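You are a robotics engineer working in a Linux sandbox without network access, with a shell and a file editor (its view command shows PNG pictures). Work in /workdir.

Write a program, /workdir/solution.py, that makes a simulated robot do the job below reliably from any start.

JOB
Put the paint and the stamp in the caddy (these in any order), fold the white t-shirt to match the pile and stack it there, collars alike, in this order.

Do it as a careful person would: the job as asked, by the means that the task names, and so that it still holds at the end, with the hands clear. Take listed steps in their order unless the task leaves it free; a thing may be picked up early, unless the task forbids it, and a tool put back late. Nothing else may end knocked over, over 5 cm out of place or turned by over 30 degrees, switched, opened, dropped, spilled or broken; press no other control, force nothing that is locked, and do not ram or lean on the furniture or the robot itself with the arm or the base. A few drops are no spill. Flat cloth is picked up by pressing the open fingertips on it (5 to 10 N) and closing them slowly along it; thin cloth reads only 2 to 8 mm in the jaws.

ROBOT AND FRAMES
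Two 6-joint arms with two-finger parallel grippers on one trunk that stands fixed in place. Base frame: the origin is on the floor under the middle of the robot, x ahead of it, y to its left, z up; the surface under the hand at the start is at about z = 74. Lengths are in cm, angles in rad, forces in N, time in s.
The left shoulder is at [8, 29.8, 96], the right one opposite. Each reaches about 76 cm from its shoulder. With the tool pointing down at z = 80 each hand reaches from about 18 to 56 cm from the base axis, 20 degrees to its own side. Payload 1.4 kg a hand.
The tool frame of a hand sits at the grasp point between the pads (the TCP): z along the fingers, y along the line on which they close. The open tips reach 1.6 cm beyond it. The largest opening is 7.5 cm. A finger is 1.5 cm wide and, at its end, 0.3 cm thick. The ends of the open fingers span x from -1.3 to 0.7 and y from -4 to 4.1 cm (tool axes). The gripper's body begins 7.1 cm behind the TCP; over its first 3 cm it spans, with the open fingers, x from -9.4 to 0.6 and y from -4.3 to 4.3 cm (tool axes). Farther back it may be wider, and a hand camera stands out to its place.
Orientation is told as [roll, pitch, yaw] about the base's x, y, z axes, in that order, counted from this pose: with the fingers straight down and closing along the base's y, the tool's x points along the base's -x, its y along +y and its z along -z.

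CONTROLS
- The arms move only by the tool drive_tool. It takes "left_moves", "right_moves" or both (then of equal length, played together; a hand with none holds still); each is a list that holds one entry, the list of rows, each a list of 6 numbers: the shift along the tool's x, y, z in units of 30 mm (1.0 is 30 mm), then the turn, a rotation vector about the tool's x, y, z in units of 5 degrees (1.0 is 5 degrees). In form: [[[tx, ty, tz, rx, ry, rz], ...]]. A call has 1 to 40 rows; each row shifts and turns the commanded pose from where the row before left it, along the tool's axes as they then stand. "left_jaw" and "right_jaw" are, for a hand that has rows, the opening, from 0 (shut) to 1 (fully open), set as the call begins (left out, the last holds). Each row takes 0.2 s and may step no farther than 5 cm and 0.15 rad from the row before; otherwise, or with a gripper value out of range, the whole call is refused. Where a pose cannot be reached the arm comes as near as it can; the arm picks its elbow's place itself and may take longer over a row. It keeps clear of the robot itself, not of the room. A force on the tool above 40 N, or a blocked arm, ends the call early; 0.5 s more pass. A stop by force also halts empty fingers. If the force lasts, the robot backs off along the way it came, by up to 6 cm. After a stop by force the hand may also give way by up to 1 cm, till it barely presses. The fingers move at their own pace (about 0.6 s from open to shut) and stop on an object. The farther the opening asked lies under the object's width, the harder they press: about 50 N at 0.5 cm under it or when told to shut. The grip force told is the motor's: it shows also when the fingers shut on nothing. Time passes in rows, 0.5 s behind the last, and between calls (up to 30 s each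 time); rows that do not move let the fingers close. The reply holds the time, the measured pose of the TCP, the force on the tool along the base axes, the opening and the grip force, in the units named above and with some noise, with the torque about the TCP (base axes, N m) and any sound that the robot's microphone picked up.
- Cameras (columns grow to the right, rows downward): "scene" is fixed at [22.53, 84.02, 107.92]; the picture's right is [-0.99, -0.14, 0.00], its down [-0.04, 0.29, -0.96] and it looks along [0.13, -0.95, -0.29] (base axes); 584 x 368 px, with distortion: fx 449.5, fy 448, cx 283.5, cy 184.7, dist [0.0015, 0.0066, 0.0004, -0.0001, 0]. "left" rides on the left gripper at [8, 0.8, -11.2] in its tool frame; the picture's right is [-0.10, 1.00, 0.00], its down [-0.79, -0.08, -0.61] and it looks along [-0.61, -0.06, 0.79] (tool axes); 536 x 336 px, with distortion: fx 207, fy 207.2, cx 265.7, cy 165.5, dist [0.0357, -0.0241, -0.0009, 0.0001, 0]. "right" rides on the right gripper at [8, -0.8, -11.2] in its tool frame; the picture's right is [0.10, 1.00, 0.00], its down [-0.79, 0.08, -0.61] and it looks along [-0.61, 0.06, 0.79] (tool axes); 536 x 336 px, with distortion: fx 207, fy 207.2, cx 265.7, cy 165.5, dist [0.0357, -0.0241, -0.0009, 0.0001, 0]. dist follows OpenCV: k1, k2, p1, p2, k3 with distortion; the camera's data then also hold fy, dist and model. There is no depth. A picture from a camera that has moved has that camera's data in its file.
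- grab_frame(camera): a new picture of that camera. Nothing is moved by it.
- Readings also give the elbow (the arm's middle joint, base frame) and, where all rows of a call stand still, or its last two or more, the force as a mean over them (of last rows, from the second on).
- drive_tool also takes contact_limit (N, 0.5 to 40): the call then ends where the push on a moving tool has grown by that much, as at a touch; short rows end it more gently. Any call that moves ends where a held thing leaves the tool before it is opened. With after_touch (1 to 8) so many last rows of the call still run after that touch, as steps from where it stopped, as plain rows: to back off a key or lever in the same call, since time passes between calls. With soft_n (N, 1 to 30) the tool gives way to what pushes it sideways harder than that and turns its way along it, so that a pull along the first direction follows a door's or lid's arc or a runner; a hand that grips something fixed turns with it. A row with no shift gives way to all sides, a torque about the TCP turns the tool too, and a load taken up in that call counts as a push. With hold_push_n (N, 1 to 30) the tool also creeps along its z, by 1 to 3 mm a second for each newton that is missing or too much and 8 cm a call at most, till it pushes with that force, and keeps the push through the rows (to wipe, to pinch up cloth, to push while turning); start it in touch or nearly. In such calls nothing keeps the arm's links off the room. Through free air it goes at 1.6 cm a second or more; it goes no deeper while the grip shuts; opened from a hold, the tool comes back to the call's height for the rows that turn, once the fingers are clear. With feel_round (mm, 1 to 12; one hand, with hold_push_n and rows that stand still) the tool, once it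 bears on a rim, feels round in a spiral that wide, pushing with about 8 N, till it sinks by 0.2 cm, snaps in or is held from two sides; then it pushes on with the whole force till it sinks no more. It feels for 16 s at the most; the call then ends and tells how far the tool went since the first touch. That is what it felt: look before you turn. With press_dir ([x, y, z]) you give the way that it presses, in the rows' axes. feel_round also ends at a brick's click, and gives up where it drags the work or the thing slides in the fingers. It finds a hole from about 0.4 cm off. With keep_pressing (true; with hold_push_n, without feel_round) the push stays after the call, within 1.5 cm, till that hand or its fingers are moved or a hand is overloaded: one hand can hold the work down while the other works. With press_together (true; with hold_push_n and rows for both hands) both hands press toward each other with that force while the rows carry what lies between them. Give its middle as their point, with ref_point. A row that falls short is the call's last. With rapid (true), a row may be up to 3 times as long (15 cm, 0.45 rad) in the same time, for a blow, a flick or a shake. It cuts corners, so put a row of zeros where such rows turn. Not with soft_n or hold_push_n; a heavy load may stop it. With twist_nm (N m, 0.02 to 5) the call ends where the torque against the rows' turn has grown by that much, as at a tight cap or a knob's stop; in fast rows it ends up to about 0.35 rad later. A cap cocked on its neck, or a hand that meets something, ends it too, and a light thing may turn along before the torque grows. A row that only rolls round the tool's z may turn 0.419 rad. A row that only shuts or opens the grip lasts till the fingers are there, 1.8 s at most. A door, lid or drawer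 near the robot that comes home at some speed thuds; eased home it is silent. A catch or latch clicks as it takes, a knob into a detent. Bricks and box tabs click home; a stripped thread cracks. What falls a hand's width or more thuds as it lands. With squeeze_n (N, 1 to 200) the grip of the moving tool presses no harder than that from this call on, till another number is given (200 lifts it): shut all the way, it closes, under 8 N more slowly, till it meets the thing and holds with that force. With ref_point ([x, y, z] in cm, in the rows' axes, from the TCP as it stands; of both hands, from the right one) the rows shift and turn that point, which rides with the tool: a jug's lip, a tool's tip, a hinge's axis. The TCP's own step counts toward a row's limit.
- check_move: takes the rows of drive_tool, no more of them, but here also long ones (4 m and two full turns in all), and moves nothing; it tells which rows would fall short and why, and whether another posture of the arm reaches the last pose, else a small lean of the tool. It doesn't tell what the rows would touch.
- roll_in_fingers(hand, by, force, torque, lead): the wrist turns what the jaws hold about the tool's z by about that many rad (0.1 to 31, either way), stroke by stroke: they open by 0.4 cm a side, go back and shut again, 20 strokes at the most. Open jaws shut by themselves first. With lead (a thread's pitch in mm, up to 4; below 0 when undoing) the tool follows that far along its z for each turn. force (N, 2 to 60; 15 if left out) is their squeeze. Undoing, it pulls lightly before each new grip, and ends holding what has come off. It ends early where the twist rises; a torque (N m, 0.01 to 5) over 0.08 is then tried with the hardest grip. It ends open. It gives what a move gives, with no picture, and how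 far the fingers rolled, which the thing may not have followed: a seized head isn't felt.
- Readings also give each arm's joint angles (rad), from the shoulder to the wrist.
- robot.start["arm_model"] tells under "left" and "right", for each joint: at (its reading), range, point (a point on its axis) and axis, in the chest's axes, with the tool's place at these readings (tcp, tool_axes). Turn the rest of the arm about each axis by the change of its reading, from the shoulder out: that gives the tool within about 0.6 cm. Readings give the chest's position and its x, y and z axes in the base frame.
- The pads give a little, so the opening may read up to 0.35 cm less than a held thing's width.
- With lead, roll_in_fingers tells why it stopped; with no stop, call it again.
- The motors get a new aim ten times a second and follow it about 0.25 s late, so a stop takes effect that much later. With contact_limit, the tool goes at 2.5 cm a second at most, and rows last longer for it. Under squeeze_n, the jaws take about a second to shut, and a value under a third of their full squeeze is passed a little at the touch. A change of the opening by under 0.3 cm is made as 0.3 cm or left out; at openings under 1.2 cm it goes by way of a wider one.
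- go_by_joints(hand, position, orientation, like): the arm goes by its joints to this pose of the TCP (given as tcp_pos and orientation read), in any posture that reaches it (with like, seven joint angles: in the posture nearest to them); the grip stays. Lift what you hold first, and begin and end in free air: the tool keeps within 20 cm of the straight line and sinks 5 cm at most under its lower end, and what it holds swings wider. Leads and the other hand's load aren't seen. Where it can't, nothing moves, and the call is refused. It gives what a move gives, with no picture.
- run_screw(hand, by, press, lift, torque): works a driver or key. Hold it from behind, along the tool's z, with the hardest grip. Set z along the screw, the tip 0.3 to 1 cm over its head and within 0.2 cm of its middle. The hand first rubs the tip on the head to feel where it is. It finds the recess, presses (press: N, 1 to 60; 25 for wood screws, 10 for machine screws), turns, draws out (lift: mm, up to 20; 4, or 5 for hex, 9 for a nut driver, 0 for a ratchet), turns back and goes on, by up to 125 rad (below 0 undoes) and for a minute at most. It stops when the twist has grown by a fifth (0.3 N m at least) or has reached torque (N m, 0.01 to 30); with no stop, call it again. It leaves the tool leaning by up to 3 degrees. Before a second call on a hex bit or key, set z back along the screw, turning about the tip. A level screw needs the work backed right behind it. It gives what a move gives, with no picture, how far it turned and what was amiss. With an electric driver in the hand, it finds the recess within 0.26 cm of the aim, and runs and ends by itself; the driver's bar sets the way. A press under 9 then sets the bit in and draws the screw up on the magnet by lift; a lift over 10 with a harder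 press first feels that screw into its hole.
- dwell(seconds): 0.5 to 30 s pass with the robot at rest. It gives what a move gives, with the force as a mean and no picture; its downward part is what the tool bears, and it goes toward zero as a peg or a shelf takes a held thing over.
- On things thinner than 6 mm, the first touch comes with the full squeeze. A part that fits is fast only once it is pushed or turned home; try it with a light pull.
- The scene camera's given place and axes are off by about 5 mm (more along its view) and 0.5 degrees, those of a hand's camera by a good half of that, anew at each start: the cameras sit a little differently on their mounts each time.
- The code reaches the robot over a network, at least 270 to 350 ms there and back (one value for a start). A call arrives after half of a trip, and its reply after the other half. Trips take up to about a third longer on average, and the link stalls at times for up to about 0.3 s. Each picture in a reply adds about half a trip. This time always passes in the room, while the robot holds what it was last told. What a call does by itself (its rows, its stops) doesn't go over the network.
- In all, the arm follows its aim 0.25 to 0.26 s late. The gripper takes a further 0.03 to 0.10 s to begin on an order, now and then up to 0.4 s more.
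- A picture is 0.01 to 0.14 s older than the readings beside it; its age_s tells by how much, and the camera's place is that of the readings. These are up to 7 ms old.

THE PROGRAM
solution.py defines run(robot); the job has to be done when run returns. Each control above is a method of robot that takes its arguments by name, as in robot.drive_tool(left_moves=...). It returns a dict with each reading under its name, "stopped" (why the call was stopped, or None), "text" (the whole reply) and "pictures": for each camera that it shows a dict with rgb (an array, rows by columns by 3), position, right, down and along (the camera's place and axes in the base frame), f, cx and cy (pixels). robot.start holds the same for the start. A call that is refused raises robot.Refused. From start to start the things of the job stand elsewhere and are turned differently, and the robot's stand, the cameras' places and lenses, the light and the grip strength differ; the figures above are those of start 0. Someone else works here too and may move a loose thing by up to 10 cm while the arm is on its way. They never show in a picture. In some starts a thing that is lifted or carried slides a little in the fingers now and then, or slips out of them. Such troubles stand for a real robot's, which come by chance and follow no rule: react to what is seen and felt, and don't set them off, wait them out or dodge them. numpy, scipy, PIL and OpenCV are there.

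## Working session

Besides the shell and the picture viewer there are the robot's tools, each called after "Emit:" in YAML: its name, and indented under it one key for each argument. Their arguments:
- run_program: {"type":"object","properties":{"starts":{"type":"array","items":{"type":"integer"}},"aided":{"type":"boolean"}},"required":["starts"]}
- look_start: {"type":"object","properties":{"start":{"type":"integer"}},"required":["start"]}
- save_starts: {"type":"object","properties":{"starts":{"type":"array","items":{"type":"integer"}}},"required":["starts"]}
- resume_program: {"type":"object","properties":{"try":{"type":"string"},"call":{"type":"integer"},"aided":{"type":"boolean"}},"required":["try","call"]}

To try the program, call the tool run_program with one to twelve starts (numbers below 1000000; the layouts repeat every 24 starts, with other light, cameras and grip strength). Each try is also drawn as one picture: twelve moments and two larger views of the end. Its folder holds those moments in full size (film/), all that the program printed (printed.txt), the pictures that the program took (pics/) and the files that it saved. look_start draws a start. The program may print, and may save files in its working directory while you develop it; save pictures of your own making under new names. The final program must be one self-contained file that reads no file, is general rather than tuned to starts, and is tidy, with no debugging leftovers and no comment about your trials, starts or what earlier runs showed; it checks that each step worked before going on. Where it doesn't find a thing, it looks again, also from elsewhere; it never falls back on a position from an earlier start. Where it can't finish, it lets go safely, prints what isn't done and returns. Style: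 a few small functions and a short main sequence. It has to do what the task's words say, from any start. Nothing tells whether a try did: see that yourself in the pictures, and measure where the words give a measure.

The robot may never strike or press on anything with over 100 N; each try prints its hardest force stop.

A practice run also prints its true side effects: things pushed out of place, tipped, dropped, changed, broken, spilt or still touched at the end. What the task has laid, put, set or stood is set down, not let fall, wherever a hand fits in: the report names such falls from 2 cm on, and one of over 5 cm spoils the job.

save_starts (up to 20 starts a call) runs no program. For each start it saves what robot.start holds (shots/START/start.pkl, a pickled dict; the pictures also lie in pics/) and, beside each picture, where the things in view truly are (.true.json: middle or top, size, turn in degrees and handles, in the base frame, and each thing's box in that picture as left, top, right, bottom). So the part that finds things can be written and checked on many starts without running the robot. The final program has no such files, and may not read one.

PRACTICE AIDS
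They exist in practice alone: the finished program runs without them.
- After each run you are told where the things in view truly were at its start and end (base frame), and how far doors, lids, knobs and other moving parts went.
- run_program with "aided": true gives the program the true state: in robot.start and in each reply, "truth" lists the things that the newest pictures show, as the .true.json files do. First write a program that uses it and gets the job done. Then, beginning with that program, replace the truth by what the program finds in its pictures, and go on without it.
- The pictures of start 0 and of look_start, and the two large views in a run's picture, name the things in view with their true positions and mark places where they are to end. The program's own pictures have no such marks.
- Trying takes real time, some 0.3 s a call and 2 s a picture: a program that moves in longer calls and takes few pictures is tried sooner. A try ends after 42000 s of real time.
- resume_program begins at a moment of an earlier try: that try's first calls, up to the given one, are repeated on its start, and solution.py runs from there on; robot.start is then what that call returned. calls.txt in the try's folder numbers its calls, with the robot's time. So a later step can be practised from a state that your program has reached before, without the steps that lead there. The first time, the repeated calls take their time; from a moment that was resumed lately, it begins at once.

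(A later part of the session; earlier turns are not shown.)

```bash
cd /workdir/dev; cat p1_geom.py p2_vision.py p3_rig.py
```

```text
"""Put the paint and the stamp in the caddy, then fold the white t-shirt and stack it on the pile.

Lengths are in cm.  "World" poses lie in a frame that is calibrated on the grain of the table;
"read" poses are those that the robot reports and is steered by.
"""
from contextlib import contextmanager, suppress
from itertools import permutations, product

import cv2
import numpy as np
from scipy import ndimage
from scipy.optimize import least_squares, minimize
from scipy.spatial import cKDTree
from scipy.spatial.distance import cdist
from scipy.spatial.transform import Rotation

HANDS = ("left", "right")
TABLE = 74.0
UP = np.array([0.0, 0.0, 1.0])


class Failed(Exception):
    """A step that could not be done."""


class Missed(Exception):
    """A go at something that went wrong and may be repeated."""


# ---------------------------------------------------------------- geometry and the arms

BASE = {"left": np.array([6.0, 30.0, 96.0]), "right": np.array([6.0, -30.0, 96.0])}
UPPER, FORE, WRIST, KINK = 26.4, 25.22, 7.39, 0.2403
TOOL = np.array([4.39, 0.0, 16.65])
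DOWN = np.diag([-1.0, 1.0, -1.0])
TIP = 1.6


def other(hand):
    return HANDS[hand == "left"]


def unit(v):
    return np.asarray(v, float) / (np.linalg.norm(v) + 1e-12)


def way(angle):
    return np.array([np.cos(angle), np.sin(angle)])


def heading(v):
    return float(np.arctan2(v[1], v[0]))


def perp(v):
    return np.array([-v[1], v[0]])


def wrap(angle):
    return (angle + np.pi) % (2 * np.pi) - np.pi


def at(xy, height):
    return np.array([xy[0], xy[1], TABLE + height])


def turn(vector):
    return cv2.Rodrigues(np.asarray(vector, float))[0]


class Site:
    """A frame on the table, or an array of them."""

    def __init__(self, origin, angle):
        self.origin, self.angle = np.asarray(origin, float), angle
        self.ahead = np.stack([np.cos(angle), np.sin(angle)], -1)
        self.aside = self.ahead[..., ::-1] * [-1, 1]

    def __call__(self, ahead, aside):
        return self.origin + ahead * self.ahead + aside * self.aside

    def local(self, xy):
        return np.stack([(xy - self.origin) @ self.ahead, (xy - self.origin) @ self.aside], -1)

    def ends(self, ahead, half):
        """Places for both hands on a line across it: the left one `half` to the side, the right one opposite."""
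        return {"left": self(ahead, half), "right": self(ahead, -half)}


def azimuth(hand, p):
    p = np.asarray(p)
    return np.arctan2(p[..., 1] - BASE[hand][1], p[..., 0] - BASE[hand][0])


def attitude(yaw, tilt=0.0, toward=None):
    """Tool axes: fingers down and turned by yaw, their tips swung by tilt toward a heading."""
    axis = -perp(way(yaw if toward is None else toward))
    return turn(np.r_[axis, 0] * tilt) @ turn(UP * yaw) @ DOWN


def joints(hand, p, R):
    """The joint angles of a pose, and how far inside their ranges they lie."""
    w = p - R @ TOOL - BASE[hand]
    swing = heading(w)
    M = turn(-UP * swing) @ R
    side, pitch = np.arcsin(np.clip(M[1, 2], -1, 1)), np.arctan2(M[0, 2], -M[2, 2])
    r, h = np.hypot(w[0], w[1]) - 2 - WRIST * np.sin(pitch), w[2] + WRIST * np.cos(pitch)
    span = np.hypot(r, h)
    bend = np.arccos(np.clip((span ** 2 - UPPER ** 2 - FORE ** 2) / (2 * UPPER * FORE), -1, 1))
    lift = np.arctan2(r, h) - np.arctan2(FORE * np.sin(bend), UPPER + FORE * np.cos(bend))
    nod = np.pi - pitch - lift - bend - KINK
    roll = heading(np.array([-np.cos(pitch), 0, -np.sin(pitch)]) @ M)
    room = min((UPPER + FORE - span) / 12, lift + 1.536, 2.059 - lift, 2.6 - bend,
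               1.536 - abs(nod), 1.536 - abs(side), 2.059 - abs(roll))
    return np.array([swing, lift, bend, nod, side, roll]), room


def chain(hand, q):
    """Shoulder, elbow, wrist, hand and TCP of an arm, and the tool's axes."""
    swing, lift, bend, nod, side, roll = q
    pitch = np.pi - nod - lift - bend - KINK
    steps = [(2, np.pi / 2), (UPPER, lift), (FORE, lift + bend), (WRIST, np.pi - pitch)]
    Z = turn(UP * swing)
    points = BASE[hand] + np.cumsum([[n * np.sin(a), 0, n * np.cos(a)] for n, a in steps], 0) @ Z.T
    R = Z @ turn([0, -pitch, 0]) @ turn([side, 0, 0]) @ turn([0, 0, roll]) @ DOWN
    return np.vstack([points, points[-1] + R @ TOOL]), R


# Expected sizes of an arm's errors: joint offsets, sag, shift of its base, camera mount.
ERROR_SIZE = np.array([.015, .01, .01, .06, .06, .06] + [.015, .015, .015, .01] + [2.5, 2.5, 1.]
                      + [.005] * 3 + [.25] * 3)


def corrected(hand, pose, error, q=None):
    """Where a read pose truly lies, given the arm's errors."""
    q = joints(hand, *pose)[0] if q is None else q
    fore, pitch = np.sin(q[1] + q[2]), np.sin(q[1] + q[2] + q[3] + KINK)
    sag = error[6:10] * [np.sin(q[1]) + 0.6 * fore, fore, pitch, np.sin(q[5])]
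    (read, read_axes), (true, true_axes) = chain(hand, q), chain(hand, q + error[:6] + np.r_[0, sag, 0])
    return pose[0] + true[-1] - read[-1] + error[10:13], true_axes @ read_axes.T @ pose[1]


# ---------------------------------------------------------------- pictures

class View:
    """A picture of a hand camera, with the readings of both arms when it was taken."""

    def __init__(self, rig, hand, picture):
        self.rig, self.hand, self.lens = rig, hand, picture
        self.read = {h: rig.read(h) for h in HANDS}
        self.opening = rig.opening(hand)
        axes = np.column_stack([picture[k] for k in ("right", "down", "along")])
        p, R = self.read[hand]
        self.mount = R.T @ (picture["position"] - p), R.T @ axes
        self.q = joints(hand, p, R)[0]
        rgb = np.asarray(picture["rgb"], np.float32) + 4
        self.shade = np.log(rgb.mean(2))
        self.rgb = cv2.GaussianBlur(rgb, (0, 0), 0.8)
        self.clear = self.unhidden()
        self.known_hues = None

    def camera(self, error=None):
        error = self.rig.error[self.hand] if error is None else error
        p, R = corrected(self.hand, self.read[self.hand], error, self.q)
        return p + R @ (self.mount[0] + error[16:]), R @ turn(error[13:16]) @ self.mount[1]

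    def pixels(self, points, camera=None, kind=np.float32):
        """Columns and rows at which points appear; far outside the picture if they don't."""
        p, R = camera or self.camera()
        c = (points - p) @ R
        x, y = (c[..., i] / np.maximum(c[..., 2], 1e-3) for i in (0, 1))
        k1, k2, p1, p2, k3 = self.lens["dist"]
        r2 = np.minimum(x * x + y * y, 3.0)
        bulge = 1 + r2 * (k1 + r2 * (k2 + r2 * k3))
        u = self.lens["f"] * (x * bulge + 2 * p1 * x * y + p2 * (r2 + 2 * x * x)) + self.lens["cx"]
        v = self.lens["fy"] * (y * bulge + 2 * p2 * x * y + p1 * (r2 + 2 * y * y)) + self.lens["cy"]
        return [np.clip(np.where(c[..., 2] > 0.5, w, -999), -999, 1999).astype(kind) for w in (u, v)]

    def unhidden(self):
        """The pixels that show neither this hand's gripper, nor either arm, nor their shelf."""
        clear = np.ones(self.shade.shape, np.uint8)
        half = self.opening / 2
        solids = [[(x, s * (half + y), z) for x, y, z in
                   [(1, -.3, 2), (-1.6, -.3, 2), (1, .7, 2), (-1.6, .7, 2), (1.2, -.3, -7.5), (1.2, 3.6, -6.4),
                    (-9.6, -.3, -6.4), (-9.6, 3.6, -6.4)]] for s in (-1, 1)]
        solids.append([(x, y, z) for x in (1.2, -9.6) for y in (-5.4, 5.4) for z in (-6.6, -14)])
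        for solid in solids:
            outline = np.column_stack(self.pixels(np.array(solid), self.mount))
            cv2.fillConvexPoly(clear, cv2.convexHull(outline.astype(np.int32)), 0)
        camera = self.camera()
        shelf = np.stack(np.meshgrid(np.linspace(-10, 16.3, 14), np.linspace(-44, 44, 45), [79.5, 86]), -1)
        outline = np.column_stack(self.pixels(shelf.reshape(-1, 3), camera))
        outline = outline[(np.abs(outline - [268, 168]) < [480, 400]).all(1)]
        if len(outline) > 2:
            cv2.fillConvexPoly(clear, cv2.convexHull(outline.astype(np.int32)), 0)
        for hand in HANDS:
            links, R = chain(hand, joints(hand, *self.read[hand])[0])
            links = np.vstack([BASE[hand] - 10 * UP, links[:-1], links[-1] - R @ [3, 0, 4]])
            links = links[:3] if hand == self.hand else links
            for ball in np.linspace(links[:-1], links[1:], 8).reshape(-1, 3):
                depth = (ball - camera[0]) @ camera[1][:, 2]
                if depth > 7:
                    u, v = self.pixels(ball, camera)
                    stretch = np.linalg.norm(ball - camera[0]) / depth
                    cv2.circle(clear, (int(u), int(v)), int(6.5 * self.lens["f"] * min(stretch, 2) / depth), 0, -1)
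        return cv2.erode(clear, np.ones((7, 7), np.uint8), borderValue=0)

    def hues(self, cast=None):
        """Log red/green, log blue/green and log brightness, all counted from the table's."""
        if cast is None and self.known_hues is not None:
            return self.known_hues
        red, green, blue = np.log(self.rgb).transpose(2, 0, 1)
        hues = np.dstack([red - green, blue - green, np.log(self.rgb.max(2))])
        hues[..., :2] -= self.rig.cast[self.hand] if cast is None else cast
        table = hues[(np.abs(hues[..., :2]).max(-1) < 0.06) & (hues[..., 2] > 4.3), 2]
        hues[..., 2] -= np.median(table) if len(table) > 2000 else 5.2
        self.known_hues = hues if cast is None else None
        return hues

    def sample(self, image, points, camera=None):
        return cv2.remap(image.astype(np.float32), *self.pixels(points, camera), cv2.INTER_LINEAR)


def bare(hues):
    red, blue, light = np.moveaxis(hues, -1, 0)
    return (red > -0.13) & (red < 0.3) & (abs(blue - 0.33 * red) < 0.075) & (light > -1.2)


def white(hues):
    red, blue, light = np.moveaxis(hues, -1, 0)
    return (red < -0.17) & (red > -0.55) & (abs(blue + 0.09) < 0.12) & (light > -1.1)


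def yellow(hues):
    red, blue, light = np.moveaxis(hues, -1, 0)
    return (blue < -0.45) & (red < -0.28 - 0.2 * blue) & (light > -1.6)


def teal(hues):
    red, blue, light = np.moveaxis(hues, -1, 0)
    return (red < -0.75) & (blue > -0.1) & (light > -1.8)


def scarlet(hues):
    red, blue, light = np.moveaxis(hues, -1, 0)
    return (red > 0.5) & (blue < 0.55) & (light > -0.7)


def wooden(hues):
    red, blue, light = np.moveaxis(hues, -1, 0)
    return (blue < -0.24) & (red > -0.28 - 0.2 * blue) & (red < 0.45) & (light > -1.1)


def colour_cast(views):
    """The table's hue in a camera: the reddest of the commonest hues."""
    hues = np.vstack([v.hues(cast=0.0)[(v.clear > 0) & (v.rgb.max(2) > 66)] for v in views])
    edges = np.arange(-0.8, 1.2, 0.02)
    count = ndimage.gaussian_filter(np.histogram2d(hues[:, 0], hues[:, 1], (edges, edges))[0], 1)
    peaks = np.argwhere((count == ndimage.maximum_filter(count, 7)) & (count > 0.15 * count.max()))
    return edges[peaks[np.argmax(peaks.sum(1))]] + 0.01


class Grid:
    """A raster on the table: rows run along x, columns along y."""

    def __init__(self, low, high, cell):
        self.low, self.cell = np.asarray(low, float), cell
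        axes = [np.arange(a, b, cell) for a, b in zip(low, high)]
        self.xy = np.stack(np.meshgrid(*axes, indexing="ij"), -1)

    def points(self, height=0.0):
        return np.dstack([self.xy, np.full(self.xy.shape[:2], TABLE + height)])

    def place(self, index):
        return self.low + np.asarray(index) * self.cell

    def value(self, image, xy):
        index = np.moveaxis((np.asarray(xy, float) - self.low) / self.cell, -1, 0)
        flat = ndimage.map_coordinates(image.astype(np.float32), index.reshape(2, -1), order=1)
        return flat.reshape(index.shape[1:])

    def disc(self, radius):
        size = 2 * int(round(radius / self.cell)) + 1
        return cv2.getStructuringElement(cv2.MORPH_ELLIPSE, (size, size))

    def opened(self, mask, radius):
        return cv2.morphologyEx(mask.astype(np.uint8), cv2.MORPH_OPEN, self.disc(radius)) > 0

    def closed(self, mask, radius):
        return cv2.morphologyEx(mask.astype(np.uint8), cv2.MORPH_CLOSE, self.disc(radius)) > 0

    def distance(self, mask):
        """Distance to the outline of a mask: negative inside it."""
        return (ndimage.distance_transform_edt(~mask) - ndimage.distance_transform_edt(mask)) * self.cell


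def largest(mask):
    labels, count = ndimage.label(mask)
    return labels == 1 + np.argmax(np.bincount(labels.ravel())[1:]) if count else mask


def from_above(views, grid, height):
    """The hues on a level plane, each from the view that shows it best, and how well (0: not at all)."""
    points = grid.points(height)
    best, hues = np.zeros(points.shape[:2], np.float32), np.zeros(points.shape, np.float32)
    for view in views:
        camera = view.camera()
        ray = points - camera[0]
        worth = (view.sample(view.clear, points, camera) > 0.99) * ray[..., 2] ** 2 / (ray ** 2).sum(-1) ** 1.5
        seen = view.sample(view.hues(), points, camera)
        better = (worth > best) & (seen[..., 2] > -1.8)
        hues[better], best[better] = seen[better], worth[better]
    return hues, best


def printed(grid, hues, cloth):
    """The places well inside a piece of cloth whose hue isn't the cloth's own."""
    inner = grid.distance(cloth) < -1.3
    plain = np.median(hues[inner], 0) if inner.any() else np.zeros(3)
    return grid.xy[inner & (np.linalg.norm((hues - plain)[..., :2], axis=-1) > 0.25) & (hues[..., 2] > -1.1)]


# ---------------------------------------------------------------- calibration on the table's grain

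def grain(view, grid):
    """The table's fine grain as a view shows it from above, and where it does."""
    points, camera = grid.points(), view.camera()
    usable = cv2.erode((bare(view.hues()) & (view.clear > 0)).astype(np.uint8), np.ones((5, 5), np.uint8))
    steep = np.linalg.norm(points - camera[0], axis=-1) < 2.2 * (camera[0][2] - TABLE)
    mask = ((view.sample(usable, points, camera) > 0.99) & steep).astype(np.float32)

    def mean(image, sigma):
        return cv2.GaussianBlur(image * mask, (0, 0), sigma) / (cv2.GaussianBlur(mask, (0, 0), sigma) + 1e-3)

    shade = view.sample(view.shade, points, camera)
    fine = cv2.GaussianBlur((shade - mean(shade, 3)) * mask, (0, 0), 0.7)
    return fine / (np.sqrt(mean(fine ** 2, 6)) + 1e-3) * mask, cv2.blur(mask, (25, 25))


def matches(first, second, search):
    """Raster places of patches of grain in one view, and where they lie in another."""
    (a, a_cover), (b, b_cover), half = first, second, 12
    found = []
    for i, j in np.argwhere((a_cover[::16, ::16] > 0.95) & (b_cover[::16, ::16] > 0.7)) * 16:
        reach = half + search
        if min(i, j, a.shape[0] - 1 - i, a.shape[1] - 1 - j) < reach:
            continue
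        fit = cv2.matchTemplate(b[i - reach:i + reach + 1, j - reach:j + reach + 1],
                                a[i - half:i + half + 1, j - half:j + half + 1], cv2.TM_CCORR)
        r, c = np.unravel_index(np.argmax(fit), fit.shape)
        if 0 < min(r, c) and max(r, c) < 2 * search and fit[r, c] > 0.3 * (2 * half + 1) ** 2:
            peak = [(up - down) / (2 * (2 * fit[r, c] - up - down))
                    for down, up in (fit[[r - 1, r + 1], c], fit[r, [c - 1, c + 1]])]
            found.append([i, j, i + r - search + peak[0], j + c - search + peak[1]])
    found = np.array(found).reshape(-1, 4)
    if len(found) < 9:
        return found[:0]
    agreed = cv2.findHomography(found[:, :2], found[:, 2:], cv2.RANSAC, 1.2)[1].ravel() > 0
    return found[agreed] if agreed.sum() >= 9 else found[:0]


def calibrate(rig, views, search):
    """Fit the errors of both arms so that all views agree on the grain; return what is left over."""
    grid = Grid((-5, -90), (95, 70), 0.25)
    grains, cameras = [grain(v, grid) for v in views], [v.camera() for v in views]
    pairs, rays = [], []
    for i in range(len(views)):
        for j in range(i):
            found = matches(grains[i], grains[j], int(search / grid.cell))
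            for match in found[::max(1, len(found) // 12)]:
                pairs.append((i, j))
                rays.append([(at(grid.place(index), 0) - cameras[k][0]) @ cameras[k][1]
                             for k, index in ((i, match[:2]), (j, match[2:]))])
    pairs, rays = np.array(pairs).reshape(-1, 2), np.array(rays)
    sides = np.array([HANDS.index(v.hand) for v in views])
    if len(pairs) < 100 or np.count_nonzero(sides[pairs[:, 0]] != sides[pairs[:, 1]]) < 20:
        return np.inf

    def misfit(x):
        errors = dict(zip(HANDS, x.reshape(2, -1) * ERROR_SIZE))
        p, R = map(np.array, zip(*[v.camera(errors[v.hand]) for v in views]))
        d = np.einsum("nkij,nkj->nki", R[pairs], rays)
        spots = p[pairs][..., :2] + d[..., :2] * ((TABLE - p[pairs][..., 2]) / d[..., 2])[..., None]
        rest = [corrected(h, (BASE[h] + [35, 0, -12], DOWN), errors[h])[0] - BASE[h] - [35, 0, -12] for h in HANDS]
        return np.r_[(spots[:, 0] - spots[:, 1]).ravel() / 0.5, x, np.ravel(rest) / 0.5]

    x = np.concatenate([rig.error[h] / ERROR_SIZE for h in HANDS])
    fit = least_squares(misfit, x, loss="soft_l1", max_nfev=15)
    rig.error = dict(zip(HANDS, fit.x.reshape(2, -1) * ERROR_SIZE))
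    return 0.5 * np.median(np.linalg.norm(fit.fun[:2 * len(pairs)].reshape(-1, 2), axis=1))


# ---------------------------------------------------------------- moving

# Balls (x, y, z, radius) that cover the parts of an arm, each in the axes of its part.
LINKS = [np.linspace([0, 0, 6, 5.2], [0, 0, 28, 5.2], 5),
         np.vstack([np.linspace([-7.5, 0, 2.5, 4.6], [0.8, 0, 24, 4.0], 7)]
                   + [np.linspace([-4.8, y, 1.2, 2.7], [-2.1, y / 4, 11.3, 2.7], 4) for y in (-8, 8)]),
         np.array([(0, -1.1, 1, 4), (0, 1.1, 1, 4), (-6.3, 0, 5, 3.4), (-6.7, 0, 7.8, 3.4)])]
PALM = np.array([(-4.4, 0, z, 3.1) for z in (-19.6, -15.5, -11.5)] + [(8.4, 0, -12, 1.8), (4, 0, -12.5, 1.3)]
                + [(x, y, -6.9, 1.5) for x in (-8.2, -1.6) for y in (-5.1, -1.7, 1.7, 5.1)])
FINGER = np.array([(-0.2, 0.3, 1.2, 0.9), (-1.8, 0.4, -1.2, 1.3), (-4.5, 0.8, -3.3, 1.3), (-7.8, 1.2, -5.2, 1.2),
                   (-0.4, 1.4, -4.6, 1.4)])


def arm_balls(hand, pose, opening):
    """The balls of an arm at a pose: those of its links, of its palm, and last those of its fingers."""
    q = joints(hand, *pose)[0]
    finger = FINGER + [0, opening / 2, 0, 0]
    frames = [turn(UP * q[0]) @ turn([0, angle, 0]) for angle in (q[1], q[1] + q[2], q[1:4].sum() + KINK)] + [pose[1]]
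    parts = LINKS + [np.vstack([PALM, finger, finger * [1, -1, 1, 1]])]
    return np.vstack([np.column_stack([origin + balls[:, :3] @ axes.T, balls[:, 3]])
                      for origin, axes, balls in zip([*chain(hand, q)[0][:3], pose[0]], frames, parts)])


class Rig:
    """The robot, steered by world poses: pairs of a TCP and the tool's axes."""

    def __init__(self, robot):
        self.robot, self.now = robot, robot.start
        self.error = {h: np.zeros(len(ERROR_SIZE)) for h in HANDS}
        self.cast = {h: np.zeros(2) for h in HANDS}
        self.aim = {h: self.read(h) for h in HANDS}
        self.table, self.shirt, self.things, self.obstacles = None, None, {}, {}
        self.mounts = {h: View(self, h, robot.start["pictures"][h]).mount[0] for h in HANDS}

    def note(self, thing):
        self.things[thing.kind], self.obstacles[thing.kind.name] = thing, thing.posts()
        return thing

    @contextmanager
    def ignoring(self, *names):
        """Leave some obstacles out of account for a while."""
        hidden = {name: self.obstacles.pop(name) for name in names if name in self.obstacles}
        try:
            yield
        finally:
            self.obstacles = hidden | self.obstacles

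    def read(self, hand):
        R = Rotation.from_euler("xyz", self.now[hand + "_orientation"]).as_matrix() @ DOWN
        return np.array(self.now[hand + "_tcp_pos"], float), R

    def pose(self, hand):
        return corrected(hand, self.read(hand), self.error[hand])

    def opening(self, hand):
        return self.now[hand + "_opening"]

    def as_read(self, hand, pose):
        p, R = pose
        for _ in range(3):
            q, Q = corrected(hand, (p, R), self.error[hand])
            p, R = p + pose[0] - q, pose[1] @ Q.T @ R
        return p, R

    def stance(self, hand, pose, opening):
        """The arm's balls at a pose, and its room: above zero where it's clear of its shelf, the table and the things."""
        p, R = corrected(hand, pose, self.error[hand])
        read = 2 * pose[0] - p, pose[1] @ R.T @ pose[1]
        room, balls = joints(hand, *read)[1], arm_balls(hand, read, opening)
        lower = balls[len(LINKS[0]):]
        gaps = np.linalg.norm(np.maximum(np.abs(lower[:, :3]) - [16.6, 43.7, 87], 0), axis=1)
        xy, height = (lower[:, :2] + pose[0][:2] - read[0][:2]), lower[:, 2] + pose[0][2] - read[0][2] - TABLE
        gaps = np.minimum(gaps, np.where((lower[:, :3] - read[0]) @ read[1][:, 2] < -4, height - 0.5, np.inf))
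        for posts in self.obstacles.values():
            aside = np.maximum(cdist(xy, posts[:, :2]) - posts[:, 2], 0)
            gaps = np.minimum(gaps, np.hypot(aside, np.maximum(height[:, None] - posts[:, 3], 0)).min(1) - 0.5)
        return min(room, (gaps - lower[:, 3] - 0.5).min() / 10), balls

    def room(self, hand, pose, opening=4.5):
        return self.stance(hand, pose, opening)[0]

    def look(self, hand):
        """A picture, taken again if the arm had not yet come to rest."""
        for _ in range(3):
            view = View(self, hand, self.robot.grab_frame(camera=hand)["pictures"][hand])
            if np.linalg.norm(view.mount[0] - self.mounts[hand]) < 0.3:
                break
            self.now = self.robot.dwell(seconds=0.5)
        return view

    def drive(self, paths, jaws=None, pressing=False, **options):
        """Play lists of read poses, one row for each; tell whether they ran to their end."""
        count = max(map(len, paths.values()))
        options.update({h + "_jaw": float(np.clip(width / 7.5, 0, 1)) for h, width in (jaws or {}).items()})
        for first in range(0, count, 40):
            for hand, path in paths.items():
                rows = []
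                for k in range(first, min(first + 40, count)):
                    (p, R), (q, Q) = self.aim[hand], path[min(k, len(path) - 1)]
                    spin = Rotation.from_matrix(R.T @ Q).as_rotvec(degrees=True)
                    rows.append(np.r_[R.T @ (q - p) / 3, spin / 5].tolist())
                    self.aim[hand] = q, Q
                options[hand + "_moves"] = [rows]
            self.now = self.robot.drive_tool(**options)
            whole = not self.now["stopped"] and "out of reach" not in self.now["text"]
            for hand in paths:
                if not whole or "hold_push_n" in options:
                    self.aim[hand] = self.read(hand)
                elif not pressing:
                    self.aim[hand] = between(self.aim[hand], self.read(hand), 0.4)
            if not whole:
                return False
        return True

    def move(self, goals, step=3.0, swing=0.12, hold=0, **options):
        """Take hands in step through their lists of world poses, along straight lines."""
        legs = {h: [self.aim[h]] + [self.as_read(h, pose) for pose in poses] for h, poses in goals.items()}
        paths = {h: [] for h in goals}
        for k in range(min(map(len, legs.values())) - 1):
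            rows = max(rows_for(leg[k], leg[k + 1], step, swing) for leg in legs.values())
            for hand, leg in legs.items():
                paths[hand] += [between(leg[k], leg[k + 1], (i + 1) / rows) for i in range(rows)]
        return self.drive({h: path + path[-1:] * hold for h, path in paths.items()}, **options)

    def travel(self, goals, height=13.0, **options):
        """Take empty hands to world poses by their joints, over whatever stands on the table."""
        paths = {}
        for hand, goal in goals.items():
            stops = [self.aim[hand], self.as_read(hand, goal)]
            for end, where in ((stops[0], 1), (stops[-1], -1)):
                if end[0][2] < TABLE + height and np.linalg.norm((stops[0][0] - stops[-1][0])[:2]) > 3:
                    stops.insert(where, raised(hand, end, TABLE + height))
            paths[hand] = sum((by_joints(hand, a, b) for a, b in zip(stops, stops[1:])), [])
        if len(paths) == 2:
            orders = [paths] + [{h: paths[h], other(h): [self.aim[other(h)]] * len(paths[h]) + paths[other(h)]} for h in HANDS]
            paths = min(orders, key=crowding)
        return self.drive(paths, **options)

    def settle(self, goals, within=0.25):
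        """Make up for what friction holds the hands back by."""
        for _ in range(2):
            off = {h: [goal] for h, goal in goals.items() if np.linalg.norm(self.pose(h)[0] - goal[0]) > within}
            if not off:
                return
            self.aim.update({h: self.read(h) for h in off})
            self.move(off)

    def grip(self, jaws, rows=3, **options):
        return self.drive({h: [self.aim[h]] * rows for h in jaws}, jaws, pressing=True, **options)


def gaps_between(left, right):
    """The gap between the two arms, for each set of balls of the left one and each of the right."""
    left, right = np.array(left), np.array(right)
    spans = cdist(left[..., :3].reshape(-1, 3), right[..., :3].reshape(-1, 3)).reshape(left.shape[:2] + right.shape[:2])
    return (spans - left[0, :, 3, None, None] - right[0, :, 3]).min((1, 3))


def apart(poses, opening=7.5):
    return gaps_between(*[[arm_balls(h, poses[h], opening)] for h in HANDS])[0, 0]


def crowding(paths):
    """By how much, summed over the rows of two paths, the arms come nearer to each other than is comfortable."""
    return sum(max(0, 7 - apart({h: path[min(k, len(path) - 1)] for h, path in paths.items()})) ** 2
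               for k in range(max(map(len, paths.values()))))


def choose(rig, options, opening):
    """From each hand's list of (cost, pose): the poses that are best together, and the least room they leave."""
    rooms, costs, balls, poses = [], [], [], []
    for hand in sorted(options):
        found = [(*rig.stance(hand, pose, opening), cost, pose) for cost, pose in options[hand]]
        found = sorted(found, key=lambda o: o[2] - min(o[0], 0.1))[:50]
        for column, values in zip((rooms, balls, costs, poses), zip(*found)):
            column.append(values)
    rooms, costs = list(np.meshgrid(*rooms, indexing="ij")), np.meshgrid(*costs, indexing="ij")
    if len(options) == 2:
        rooms.append((gaps_between(*balls) - 1) / 35)
    worth = np.minimum(rooms, 0.1).sum(0) + 3 * np.minimum(rooms, 0.02).sum(0) - np.sum(costs, 0)
    best = np.unravel_index(np.argmax(worth), worth.shape)
    return {h: found[k] for h, found, k in zip(sorted(options), poses, best)}, np.min(rooms, 0)[best]


def between(a, b, share):
    spin = Rotation.from_matrix(a[1].T @ b[1]).as_rotvec()
    return a[0] + share * (b[0] - a[0]), a[1] @ turn(share * spin)


def rows_for(a, b, step, swing):
    angle = Rotation.from_matrix(a[1].T @ b[1]).magnitude()
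    return max(1, int(np.ceil(max(np.linalg.norm(b[0] - a[0]) / step, angle / swing))))


def raised(hand, pose, z):
    """A pose straight above another, leaning outward as far as the arm needs for it."""
    p = np.array([*pose[0][:2], z])
    axis = np.r_[-perp(way(azimuth(hand, p))), 0]
    poses = [(p, turn(axis * lean) @ pose[1]) for lean in np.arange(0, 0.9, 0.05)]
    return next((pose for pose in poses if joints(hand, *pose)[1] > 0.03), poses[-1])


def by_joints(hand, a, b):
    """Rows from one pose to another along which the joints turn evenly."""
    qa, qb = joints(hand, *a)[0], joints(hand, *b)[0]
    if rows_for(a, b, 20, 0.5) == 1:
        rows = rows_for(a, b, 4, 0.14)
        return [between(a, b, (i + 1) / rows) for i in range(rows)]
    for rows in range(rows_for(a, b, 4.5, 0.14), 200):
        path = [a] + [(p[-1], R) for p, R in (chain(hand, q) for q in np.linspace(qa, qb, rows + 1)[1:-1])] + [b]
        path = [(np.array([*p[:2], max(p[2], min(a[0][2], b[0][2]))]), R) for p, R in path]
        if all(rows_for(s, t, 4.8, 0.145) == 1 for s, t in zip(path, path[1:])):
            return path[1:]
    raise Failed("no way for the arm")


def outlook(hand, swing, radius, height, yaw=0.0, tilt=0.0):
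    """A pose given round an arm's base, in degrees that count toward the robot's middle."""
    swing, yaw = np.radians([swing, swing + yaw]) * (1 if hand == "right" else -1)
    return at(BASE[hand][:2] + radius * way(swing), height), attitude(yaw, np.radians(tilt), swing)


def vantage(rig, hand, xy, distance=32.0, twist=0.0):
    """The pose from which a hand's camera looks most steeply down on a place, or None."""
    bearing = azimuth(hand, xy)
    for tilt in np.arange(-0.3, 1.0, 0.08):
        for share in (1.0, 0.85):
            R = attitude(bearing + twist, tilt, bearing)
            p = at(xy, 0) - R @ (distance * share * np.array([-0.29, 0, 0.96]) + [8, 0, -11.2])
            if p[2] > TABLE + 12.5 and rig.room(hand, (p, R), 7.5) > 0.09:
                return p, R
    return None


def nearer(xy):
    return "left" if xy[1] > 0 else "right"


def parked(hand):
    return outlook(hand, -10 if hand == "left" else -35, 24, 26)
```

```bash
cd /workdir/dev; cat p4_survey.py p5_things.py p6_stow.py
```

```text
# ---------------------------------------------------------------- the first look round

TOUR = [(-10, 30, 27, 0, 0), (5, 44, 19, -55, 3), (20, 57, 17, 0, 30), (30, 45, 15, 65, 5),
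        (35, 30, 27, 0, 0), (52, 50, 15, -30, 12), (55, 36, 25, -65, 0), (45, 33, 16, 20, -15)]
WIDE_TOUR = [(-30, 43, 20, 50, 2), (-45, 30, 27, 0, 0), (-80, 34, 25, 0, 0)]


def tour(rig):
    """Pictures of the whole table, from both hands."""
    views = []
    rig.travel({h: parked(h) for h in HANDS}, jaws={h: 7.5 for h in HANDS})
    for hand in HANDS:
        for stop in TOUR[::-1] + WIDE_TOUR if hand == "right" else TOUR:
            rig.travel({hand: outlook(hand, *stop)})
            views.append(rig.look(hand))
        rig.travel({hand: parked(hand)})
    return views


def survey(rig):
    """Look the table over and calibrate both arms on these pictures."""
    for widest in (5.5, 8.0, 11.0):
        views = tour(rig)
        rig.cast = {h: colour_cast([v for v in views if v.hand == h]) for h in HANDS}
        calibrate(rig, views, widest)
        if calibrate(rig, views, 2.5) < 0.6:
            return views
    raise Failed("the arms could not be calibrated")


# ---------------------------------------------------------------- finding the rigid things

def rounded_box(half_length, half_width, corner, height):
    arcs = np.arange(0.1, 6.3, np.pi / 12)
    outline = np.sign(way(arcs).T) * [half_length - corner, half_width - corner] + corner * way(arcs).T
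    return np.column_stack([outline, np.full(len(arcs), height)])


def turned_shape(*rings):
    return np.vstack([rounded_box(radius, radius, radius, height) for radius, height in rings])


class Kind:
    """What a thing looks like: its colour, the hull of its coloured parts, its half width and height."""

    def __init__(self, name, colour, hull, radius, height, loose=False):
        self.name, self.colour, self.hull = name, colour, hull
        self.radius, self.height, self.loose = radius, height, loose


PAINT = Kind("paint", scarlet, turned_shape((1.5, 0), (1.5, 4.0), (1.5, 5.2), (1.1, 5.8)), 1.5, 9.4, loose=True)
STAMP = Kind("stamp", wooden, turned_shape((1.9, 0), (1.9, 1.3), (1.4, 5), (0.8, 6.1)), 1.9, 6.2, loose=True)
CADDY = Kind("caddy", teal, np.vstack([rounded_box(6.3, 4.05, 1, 0), rounded_box(6.5, 4.25, 1, 3.5)]), 4.25, 3.5)
PILE = Kind("pile", yellow, np.array([(a, side * b, height) for side in (1, -1) for height in (0.6, 3.6)
                                      for a, b in ((-10.5, 7.5), (-9.3, 8.5), (7.8, 8.5), (10.8, 4.8))]), 9.5, 4.2)
STACK = Kind("pile", lambda hues: yellow(hues) | white(hues), np.vstack([PILE.hull, rounded_box(10.8, 9.5, 2, 5.8)]), 9.5, 8.0)


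class Thing:
    """A rigid thing where it was seen: the middle of its footprint and the heading of its long side."""

    def __init__(self, kind, place, lying=False):
        self.kind, self.xy, self.yaw, self.lying = kind, np.array(place[:2]), place[2], lying
        self.site = Site(self.xy, self.yaw)
        self.misfit = np.inf

    def hull(self):
        points = self.kind.hull
        if self.lying:
            points = (points - 3.1 * UP) @ turn([0, -np.pi / 2, 0]) + self.kind.radius * UP
        return points @ turn(-UP * self.yaw) + at(self.xy, 0)

    def near(self, goal, distance, angle):
        return np.linalg.norm(self.xy - goal.xy) < distance and abs(wrap(self.yaw - goal.yaw)) < angle

    def posts(self):
        """Upright cylinders (x, y, radius, height) that stand for it as an obstacle."""
        kind = self.kind
        if not kind.loose:
            length, width = np.abs(kind.hull[:, :2]).max(0) - 2
            posts = [(a, b, 2.1, kind.height) for a in np.linspace(-length, length, 5) for b in (-width, 0, width)]
        elif self.lying:
            posts = [(a, 0, kind.radius if a < 2 else 0.8, 2 * kind.radius) for a in (-1.4, 1.4, kind.height - 3.9)]
        else:
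            posts = [(0, 0, kind.radius, kind.height)]
        return np.array([(*self.site(a, b), r, h) for a, b, r, h in posts])


def coloured(view, kind):
    """The pixels that may show a kind: the print on the pile and the stamp's red rubber don't count."""
    hues = view.hues()
    mask = kind.colour(hues) * view.clear
    if kind.loose:
        mask = mask * (cv2.blur(1.0 * yellow(hues), (25, 25)) < 0.2)
    if kind is PAINT:
        labels = cv2.connectedComponents(mask)[1]
        rims = cv2.dilate(labels.astype(np.uint16), np.ones((9, 9))) * (labels == 0)
        wood, rim = (np.bincount(rims.ravel(), w.ravel(), labels.max() + 1) for w in (wooden(hues), rims > 0))
        mask = mask * (wood < 0.25 * rim + 1)[labels]
    return mask


def likely_place(views, kind, table):
    """Where most views show the colour of a kind, with little of it round about."""
    grid, height, votes, count = table.grid, min(0.6 * kind.height, 4.5), 0.0, 0.3
    for view in views:
        eye = view.camera()[0]
        behind = eye[:2] + (grid.xy - eye[:2]) * (eye[2] - TABLE) / (eye[2] - TABLE - height)
        on_table = grid.value(table.inside, behind) > 0.5
        votes = votes + on_table * view.sample(coloured(view, kind), grid.points(height))
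        count = count + on_table * view.sample(view.clear, grid.points(height))
    near, round_about = (cv2.GaussianBlur(votes / count, (0, 0), k * kind.radius / grid.cell) for k in (0.6, 2.5))
    score = near - round_about
    return grid.place(np.unravel_index(np.argmax(score), score.shape)) if score.max() > 0.08 else None


def tangents(view, kind, xy):
    """Directions in the picture and how far the thing near xy reaches along them, where its edge is in sight."""
    hues, mask = view.hues(), coloured(view, kind)
    reach = 4.5 if kind.loose else kind.radius
    near = np.column_stack(view.pixels(turned_shape((reach, 0), (reach, min(kind.height, 6))) + at(xy, 0)))
    if np.abs(near).max() >= 999:
        return None
    region = cv2.fillConvexPoly(np.zeros_like(mask), cv2.convexHull(near.astype(np.int32)), 1) > 0
    labels = cv2.connectedComponents(mask)[1]
    within = np.bincount(labels[region], minlength=labels.max() + 1) * (np.arange(labels.max() + 1) > 0)
    keep = (within > max(6, 0.02 * within.max())) & (within > (0.5 if kind.loose else 0) * np.bincount(labels.ravel()))
    pixels = np.argwhere(keep[labels])[:, ::-1]
    if not len(pixels):
        return None
    hidden = (view.clear == 0) | (hues[..., 2] < -1.9) | (white(hues) & (kind is PILE))
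    hidden = cv2.dilate(hidden.astype(np.uint8), np.ones((7, 7))) > 0
    corners = cv2.convexHull(pixels.astype(np.int32))[:, 0]
    directions = way(np.arange(24) * np.pi / 12).T
    ends = corners[np.argmax(corners @ directions.T, 0)]
    seen = ~hidden[ends[:, 1], ends[:, 0]]
    return (directions[seen], (ends * directions).sum(1)[seen] + 0.5) if seen.sum() >= 5 else None


def pile_print(views, xy):
    """The middle of the print on the pile's top shirt, which lies toward the end without the collar; or None."""
    grid = Grid(xy - 20, xy + 20, 0.25)
    hues, seen = from_above(views, grid, PILE.height)
    spots = printed(grid, hues, largest(grid.closed(yellow(hues) & (seen > 0), 2)) & (seen > 0) & ~white(hues))
    return spots.mean(0) if len(spots) * grid.cell ** 2 > 4 else None


def find(views, kind, table, expected=None):
    """The place at which a kind's hull fits its outline in the views best; None if it isn't in sight."""
    xy = expected.xy if expected else likely_place(views, kind, table)
    sights = [(v, v.camera(), tangents(v, kind, xy)) for v in views] if xy is not None else []
    sights = [s for s in sights if s[2] is not None]
    if not sights:
        return None

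    def misfit(place, lying):
        """The outline may be that of the upper part alone, as the caddy hides the foot of what stands in it."""
        hull, upper, gaps = Thing(kind, place, lying).hull(), kind.hull[:, 2] >= 3.5 * kind.loose, []
        for view, camera, (directions, ends) in sights:
            beyond = np.column_stack(view.pixels(hull, camera, float)) @ directions.T - ends
            whole, part = beyond.max(0), beyond[upper].max(0)
            gaps.append(np.where(abs(whole) < abs(part), whole, part) * min(np.linalg.norm(hull[0] - camera[0]), 30) / 207)
        return np.concatenate(gaps + [0.02 * (place[:2] - xy)])

    starts = [(0.0, False)] + [(yaw, kind.loose) for yaw in np.arange(1, 9) * np.pi / 4]
    mark = pile_print(views, xy) if kind is PILE and not expected else None
    found = []
    for yaw, lying in [(expected.yaw, False)] if expected else starts:
        fit = least_squares(misfit, [*xy, yaw], args=(lying,), loss="soft_l1", f_scale=0.2, max_nfev=25, ftol=1e-3)
        thing = Thing(kind, fit.x, lying)
        thing.misfit = np.mean(np.minimum(np.abs(fit.fun), 1.5)) + 0.08 * lying
        if kind is PILE and not expected and (mark is None or thing.site.local(mark)[0] > -1):
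            thing.misfit += 1
        found.append(thing)
    return min(found, key=lambda thing: thing.misfit)


class Table:
    """The table top as far as it was seen: how far inside its edge each place lies."""

    def __init__(self, views):
        self.grid = Grid((-15, -90), (90, 65), 0.5)
        hues, seen = from_above(views, self.grid, 0)
        cells = np.argwhere(largest(self.grid.opened(bare(hues) & (seen > 0), 1.5)))
        top = cv2.fillConvexPoly(np.zeros(seen.shape, np.uint8), cv2.convexHull(cells[:, ::-1].astype(np.int32)), 1)
        self.inside = -self.grid.distance(np.pad(top[1:-1, 1:-1], 1) > 0)


# ---------------------------------------------------------------- the paint and the stamp

def look_at(rig, xy, twists=(-0.6, 0.6)):
    """Pictures of a place from above, taken by the nearer hand."""
    hand, views = nearer(xy), []
    for twist in twists:
        pose = vantage(rig, hand, xy, twist=twist)
        if pose is not None:
            rig.travel({hand: pose, other(hand): parked(other(hand))}, jaws={hand: 7.5})
            views.append(rig.look(hand))
    return views


def locate(rig, kind, near=None):
    """Look for a thing near a place, then all over the table, and note it as an obstacle."""
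    for attempt in range(4):
        if near is None:
            thing = find(tour(rig), kind, rig.table)
        else:
            thing = find(look_at(rig, near, (-0.6, 0.6) if attempt % 2 == 0 else (-1.3, 0, 1.3)), kind, rig.table)
            if thing and thing.misfit < 0.6 and np.linalg.norm(thing.xy - near) < (5 if attempt < 2 else 15):
                return rig.note(thing)
        near = thing.xy if thing else None
    raise Failed(f"the {kind.name} was not found")


def take_stock(rig):
    """Calibrate the arms and find what is on the table."""
    views = survey(rig)
    rig.table = Table(views)
    for kind in (CADDY, STAMP, PAINT, PILE):
        thing = find(views, kind, rig.table)
        if thing and thing.misfit < 0.6 and kind is not PILE:
            rig.note(thing)
        else:
            locate(rig, kind, thing and thing.xy)
    heap = largest_white(rig, views)
    rig.shirt, rig.obstacles["shirt"] = heap.mean(0), np.array([(*xy, 1.5, 6) for xy in heap[::20]])


def margin_in(caddy, thing):
    """How far a thing stays from the caddy's walls, on their inside."""
    posts = thing.posts()
    return ([6.0, 3.8] - np.abs(caddy.site.local(posts[:, :2])) - posts[:, 2:3]).min()


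def berth(caddy, thing, stowed):
    """The thing as it is to end in the caddy: clear of the walls and of what is there, the low stamp at the near end."""
    def worth(goal):
        gaps = [np.linalg.norm(a[:2] - b[:2]) - a[2] - b[2] for a in goal.posts() for t in stowed for b in t.posts()]
        return min([margin_in(caddy, goal), 1.2] + [0.5 * gap for gap in gaps]) + 0.02 * (goal.xy - caddy.xy) @ end

    base = BASE[nearer(caddy.xy)][:2]
    end = caddy.site.ahead * np.sign(caddy.site.ahead @ (base - caddy.xy if thing.kind is STAMP else caddy.xy - base))
    yaw = caddy.yaw + np.pi * (np.cos(caddy.yaw - thing.yaw) < 0)
    spots = [caddy.xy + a * way(yaw) + b * perp(way(yaw)) for a in np.arange(-3.6, 3.7, 0.3) for b in np.arange(-1.5, 1.6, 0.5)]
    return max((Thing(thing.kind, [*xy, yaw], thing.lying) for xy in spots), key=worth)


def holds_for(rig, thing, goal):
    """The hand, and its poses at the thing and at its goal, that leave the most room."""
    height = thing.kind.radius + 0.3 if thing.lying else 4.7
    plans = []
    for hand in HANDS:
        for tilt in np.arange(0, 0.85, 0.14):
            def worth(xy, yaw):
                poses = [(at(xy, height + lift), attitude(yaw, tilt)) for lift in (0.4, 7)]
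                return min(0.15, *[rig.room(hand, pose, 5.5) for pose in poses]) - 0.02 * abs(wrap(yaw - azimuth(hand, xy)))

            if thing.lying:
                yaws = max([(thing.yaw + k, goal.yaw + k) for k in (0, np.pi)],
                           key=lambda pair: min(worth(thing.xy, pair[0]), worth(goal.xy, pair[1])))
            else:
                yaws = [max(azimuth(hand, t.xy) + np.arange(-1.5, 1.6, 0.5), key=lambda yaw: worth(t.xy, yaw))
                        for t in (thing, goal)]
            room = min(worth(thing.xy, yaws[0]), worth(goal.xy, yaws[1]))
            plans.append((room - 0.05 * tilt, hand, height, tilt, yaws))
    return max(plans, key=lambda plan: plan[0])[1:]


def carry(rig, hand, thing, goal, height, tilt, yaws):
    """Take a held thing to above its goal, no higher than what stands in the way asks for."""
    posts = np.vstack(list(rig.obstacles.values()))
    ends = [wrap(yaw - azimuth(hand, t.xy)) + azimuth(hand, t.xy) for yaw, t in zip(yaws, (thing, goal))]
    poses = []
    for share in np.linspace(0, 1, 2 + int(np.linalg.norm(goal.xy - thing.xy) / 3)):
        xy, R = thing.xy + share * (goal.xy - thing.xy), attitude(ends[0] + share * (ends[1] - ends[0]), tilt)
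        near = np.linalg.norm(posts[:, :2] - xy, axis=1) - posts[:, 2] < 10
        poses.append((at(xy, height + 1.8 + posts[near, 3].max(initial=0)), R))
    return rig.move({hand: poses}, step=3.5)


def pick_up(rig, hand, thing, height, R):
    """Look once more from just above a thing and take it; false if it has moved or isn't held."""
    rig.travel({hand: (at(thing.xy, 13), R), other(hand): parked(other(hand))}, jaws={hand: 7.5})
    seen = find([rig.look(hand)], thing.kind, rig.table)
    if not seen or np.linalg.norm(seen.xy - thing.xy) > 2 or seen.misfit > 0.6:
        return False
    xy = (thing.xy + seen.xy) / 2
    grasp = at(xy, height), R
    if not rig.move({hand: [(at(xy, 13), R), grasp]}, step=2, jaws={hand: 6.2}):
        return False
    rig.settle({hand: grasp}, 0.4)
    rig.grip({hand: 0}, rows=6, squeeze_n=16)
    return 1.6 < rig.opening(hand) < 4.3


def gone(view, caddy):
    """Whether a picture shows bare table where the caddy should stand."""
    points = np.array([[at(caddy.site(a, b), 2) for a in np.linspace(-5.5, 5.5, 12) for b in np.linspace(-3.3, 3.3, 8)]])
    in_sight = view.sample(view.clear, points) > 0.99
    return (in_sight & bare(view.sample(view.hues(), points))).sum() > 0.12 * in_sight.sum() + 2


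def set_down(rig, hand, xy, height, R):
    """Lower a held thing till it stands; false if it lands on something higher."""
    rig.settle({hand: (at(xy, rig.pose(hand)[0][2] - TABLE), R)}, 0.3)
    rig.move({hand: [(at(xy, height + 1.5), R)]}, step=1.5)
    rig.move({hand: [(at(xy, height - 0.1), R)]}, step=0.6, pressing=True)
    return rig.pose(hand)[0][2] < TABLE + height + 2


def put_in_caddy(rig, thing, caddy, stowed):
    """One go at taking a thing to the caddy; if it can't be set down in it, it goes back to where it stood."""
    goal = berth(caddy, thing, stowed)
    with rig.ignoring(thing.kind.name, "caddy"):
        hand, height, tilt, yaws = holds_for(rig, thing, goal)
    with rig.ignoring(thing.kind.name):
        held = pick_up(rig, hand, thing, height, attitude(yaws[0], tilt))
        width = rig.opening(hand)
        if held:
            arrived = carry(rig, hand, thing, goal, height, tilt, yaws) and not gone(rig.look(hand), caddy)
            if rig.opening(hand) > 1.4 and not (arrived and set_down(rig, hand, goal.xy, height, attitude(yaws[1], tilt))):
                carry(rig, hand, Thing(thing.kind, [*rig.pose(hand)[0][:2], 0]), thing, height, tilt, yaws[::-1])
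                set_down(rig, hand, thing.xy, height - 0.4, attitude(yaws[0], tilt))
    rig.grip({hand: min(width + 1.6, 7.5)}, squeeze_n=200)
    p, R = rig.pose(hand)
    rig.move({hand: [(at(p, 13.5), R)]}, step=2.5)
    return p[:2]


def stow(rig):
    """Put the stamp and the paint in the caddy, and see that they are in it."""
    for _ in range(10):
        caddy = rig.things[CADDY]
        stowed = [rig.things[k] for k in (STAMP, PAINT) if margin_in(caddy, rig.things[k]) > -1.5]
        waiting = [rig.things[k] for k in (STAMP, PAINT) if rig.things[k] not in stowed]
        if not waiting:
            return
        locate(rig, waiting[0].kind, put_in_caddy(rig, waiting[0], caddy, stowed))
        locate(rig, CADDY, caddy.xy)
    raise Failed("the paint and the stamp are not both in the caddy")
```

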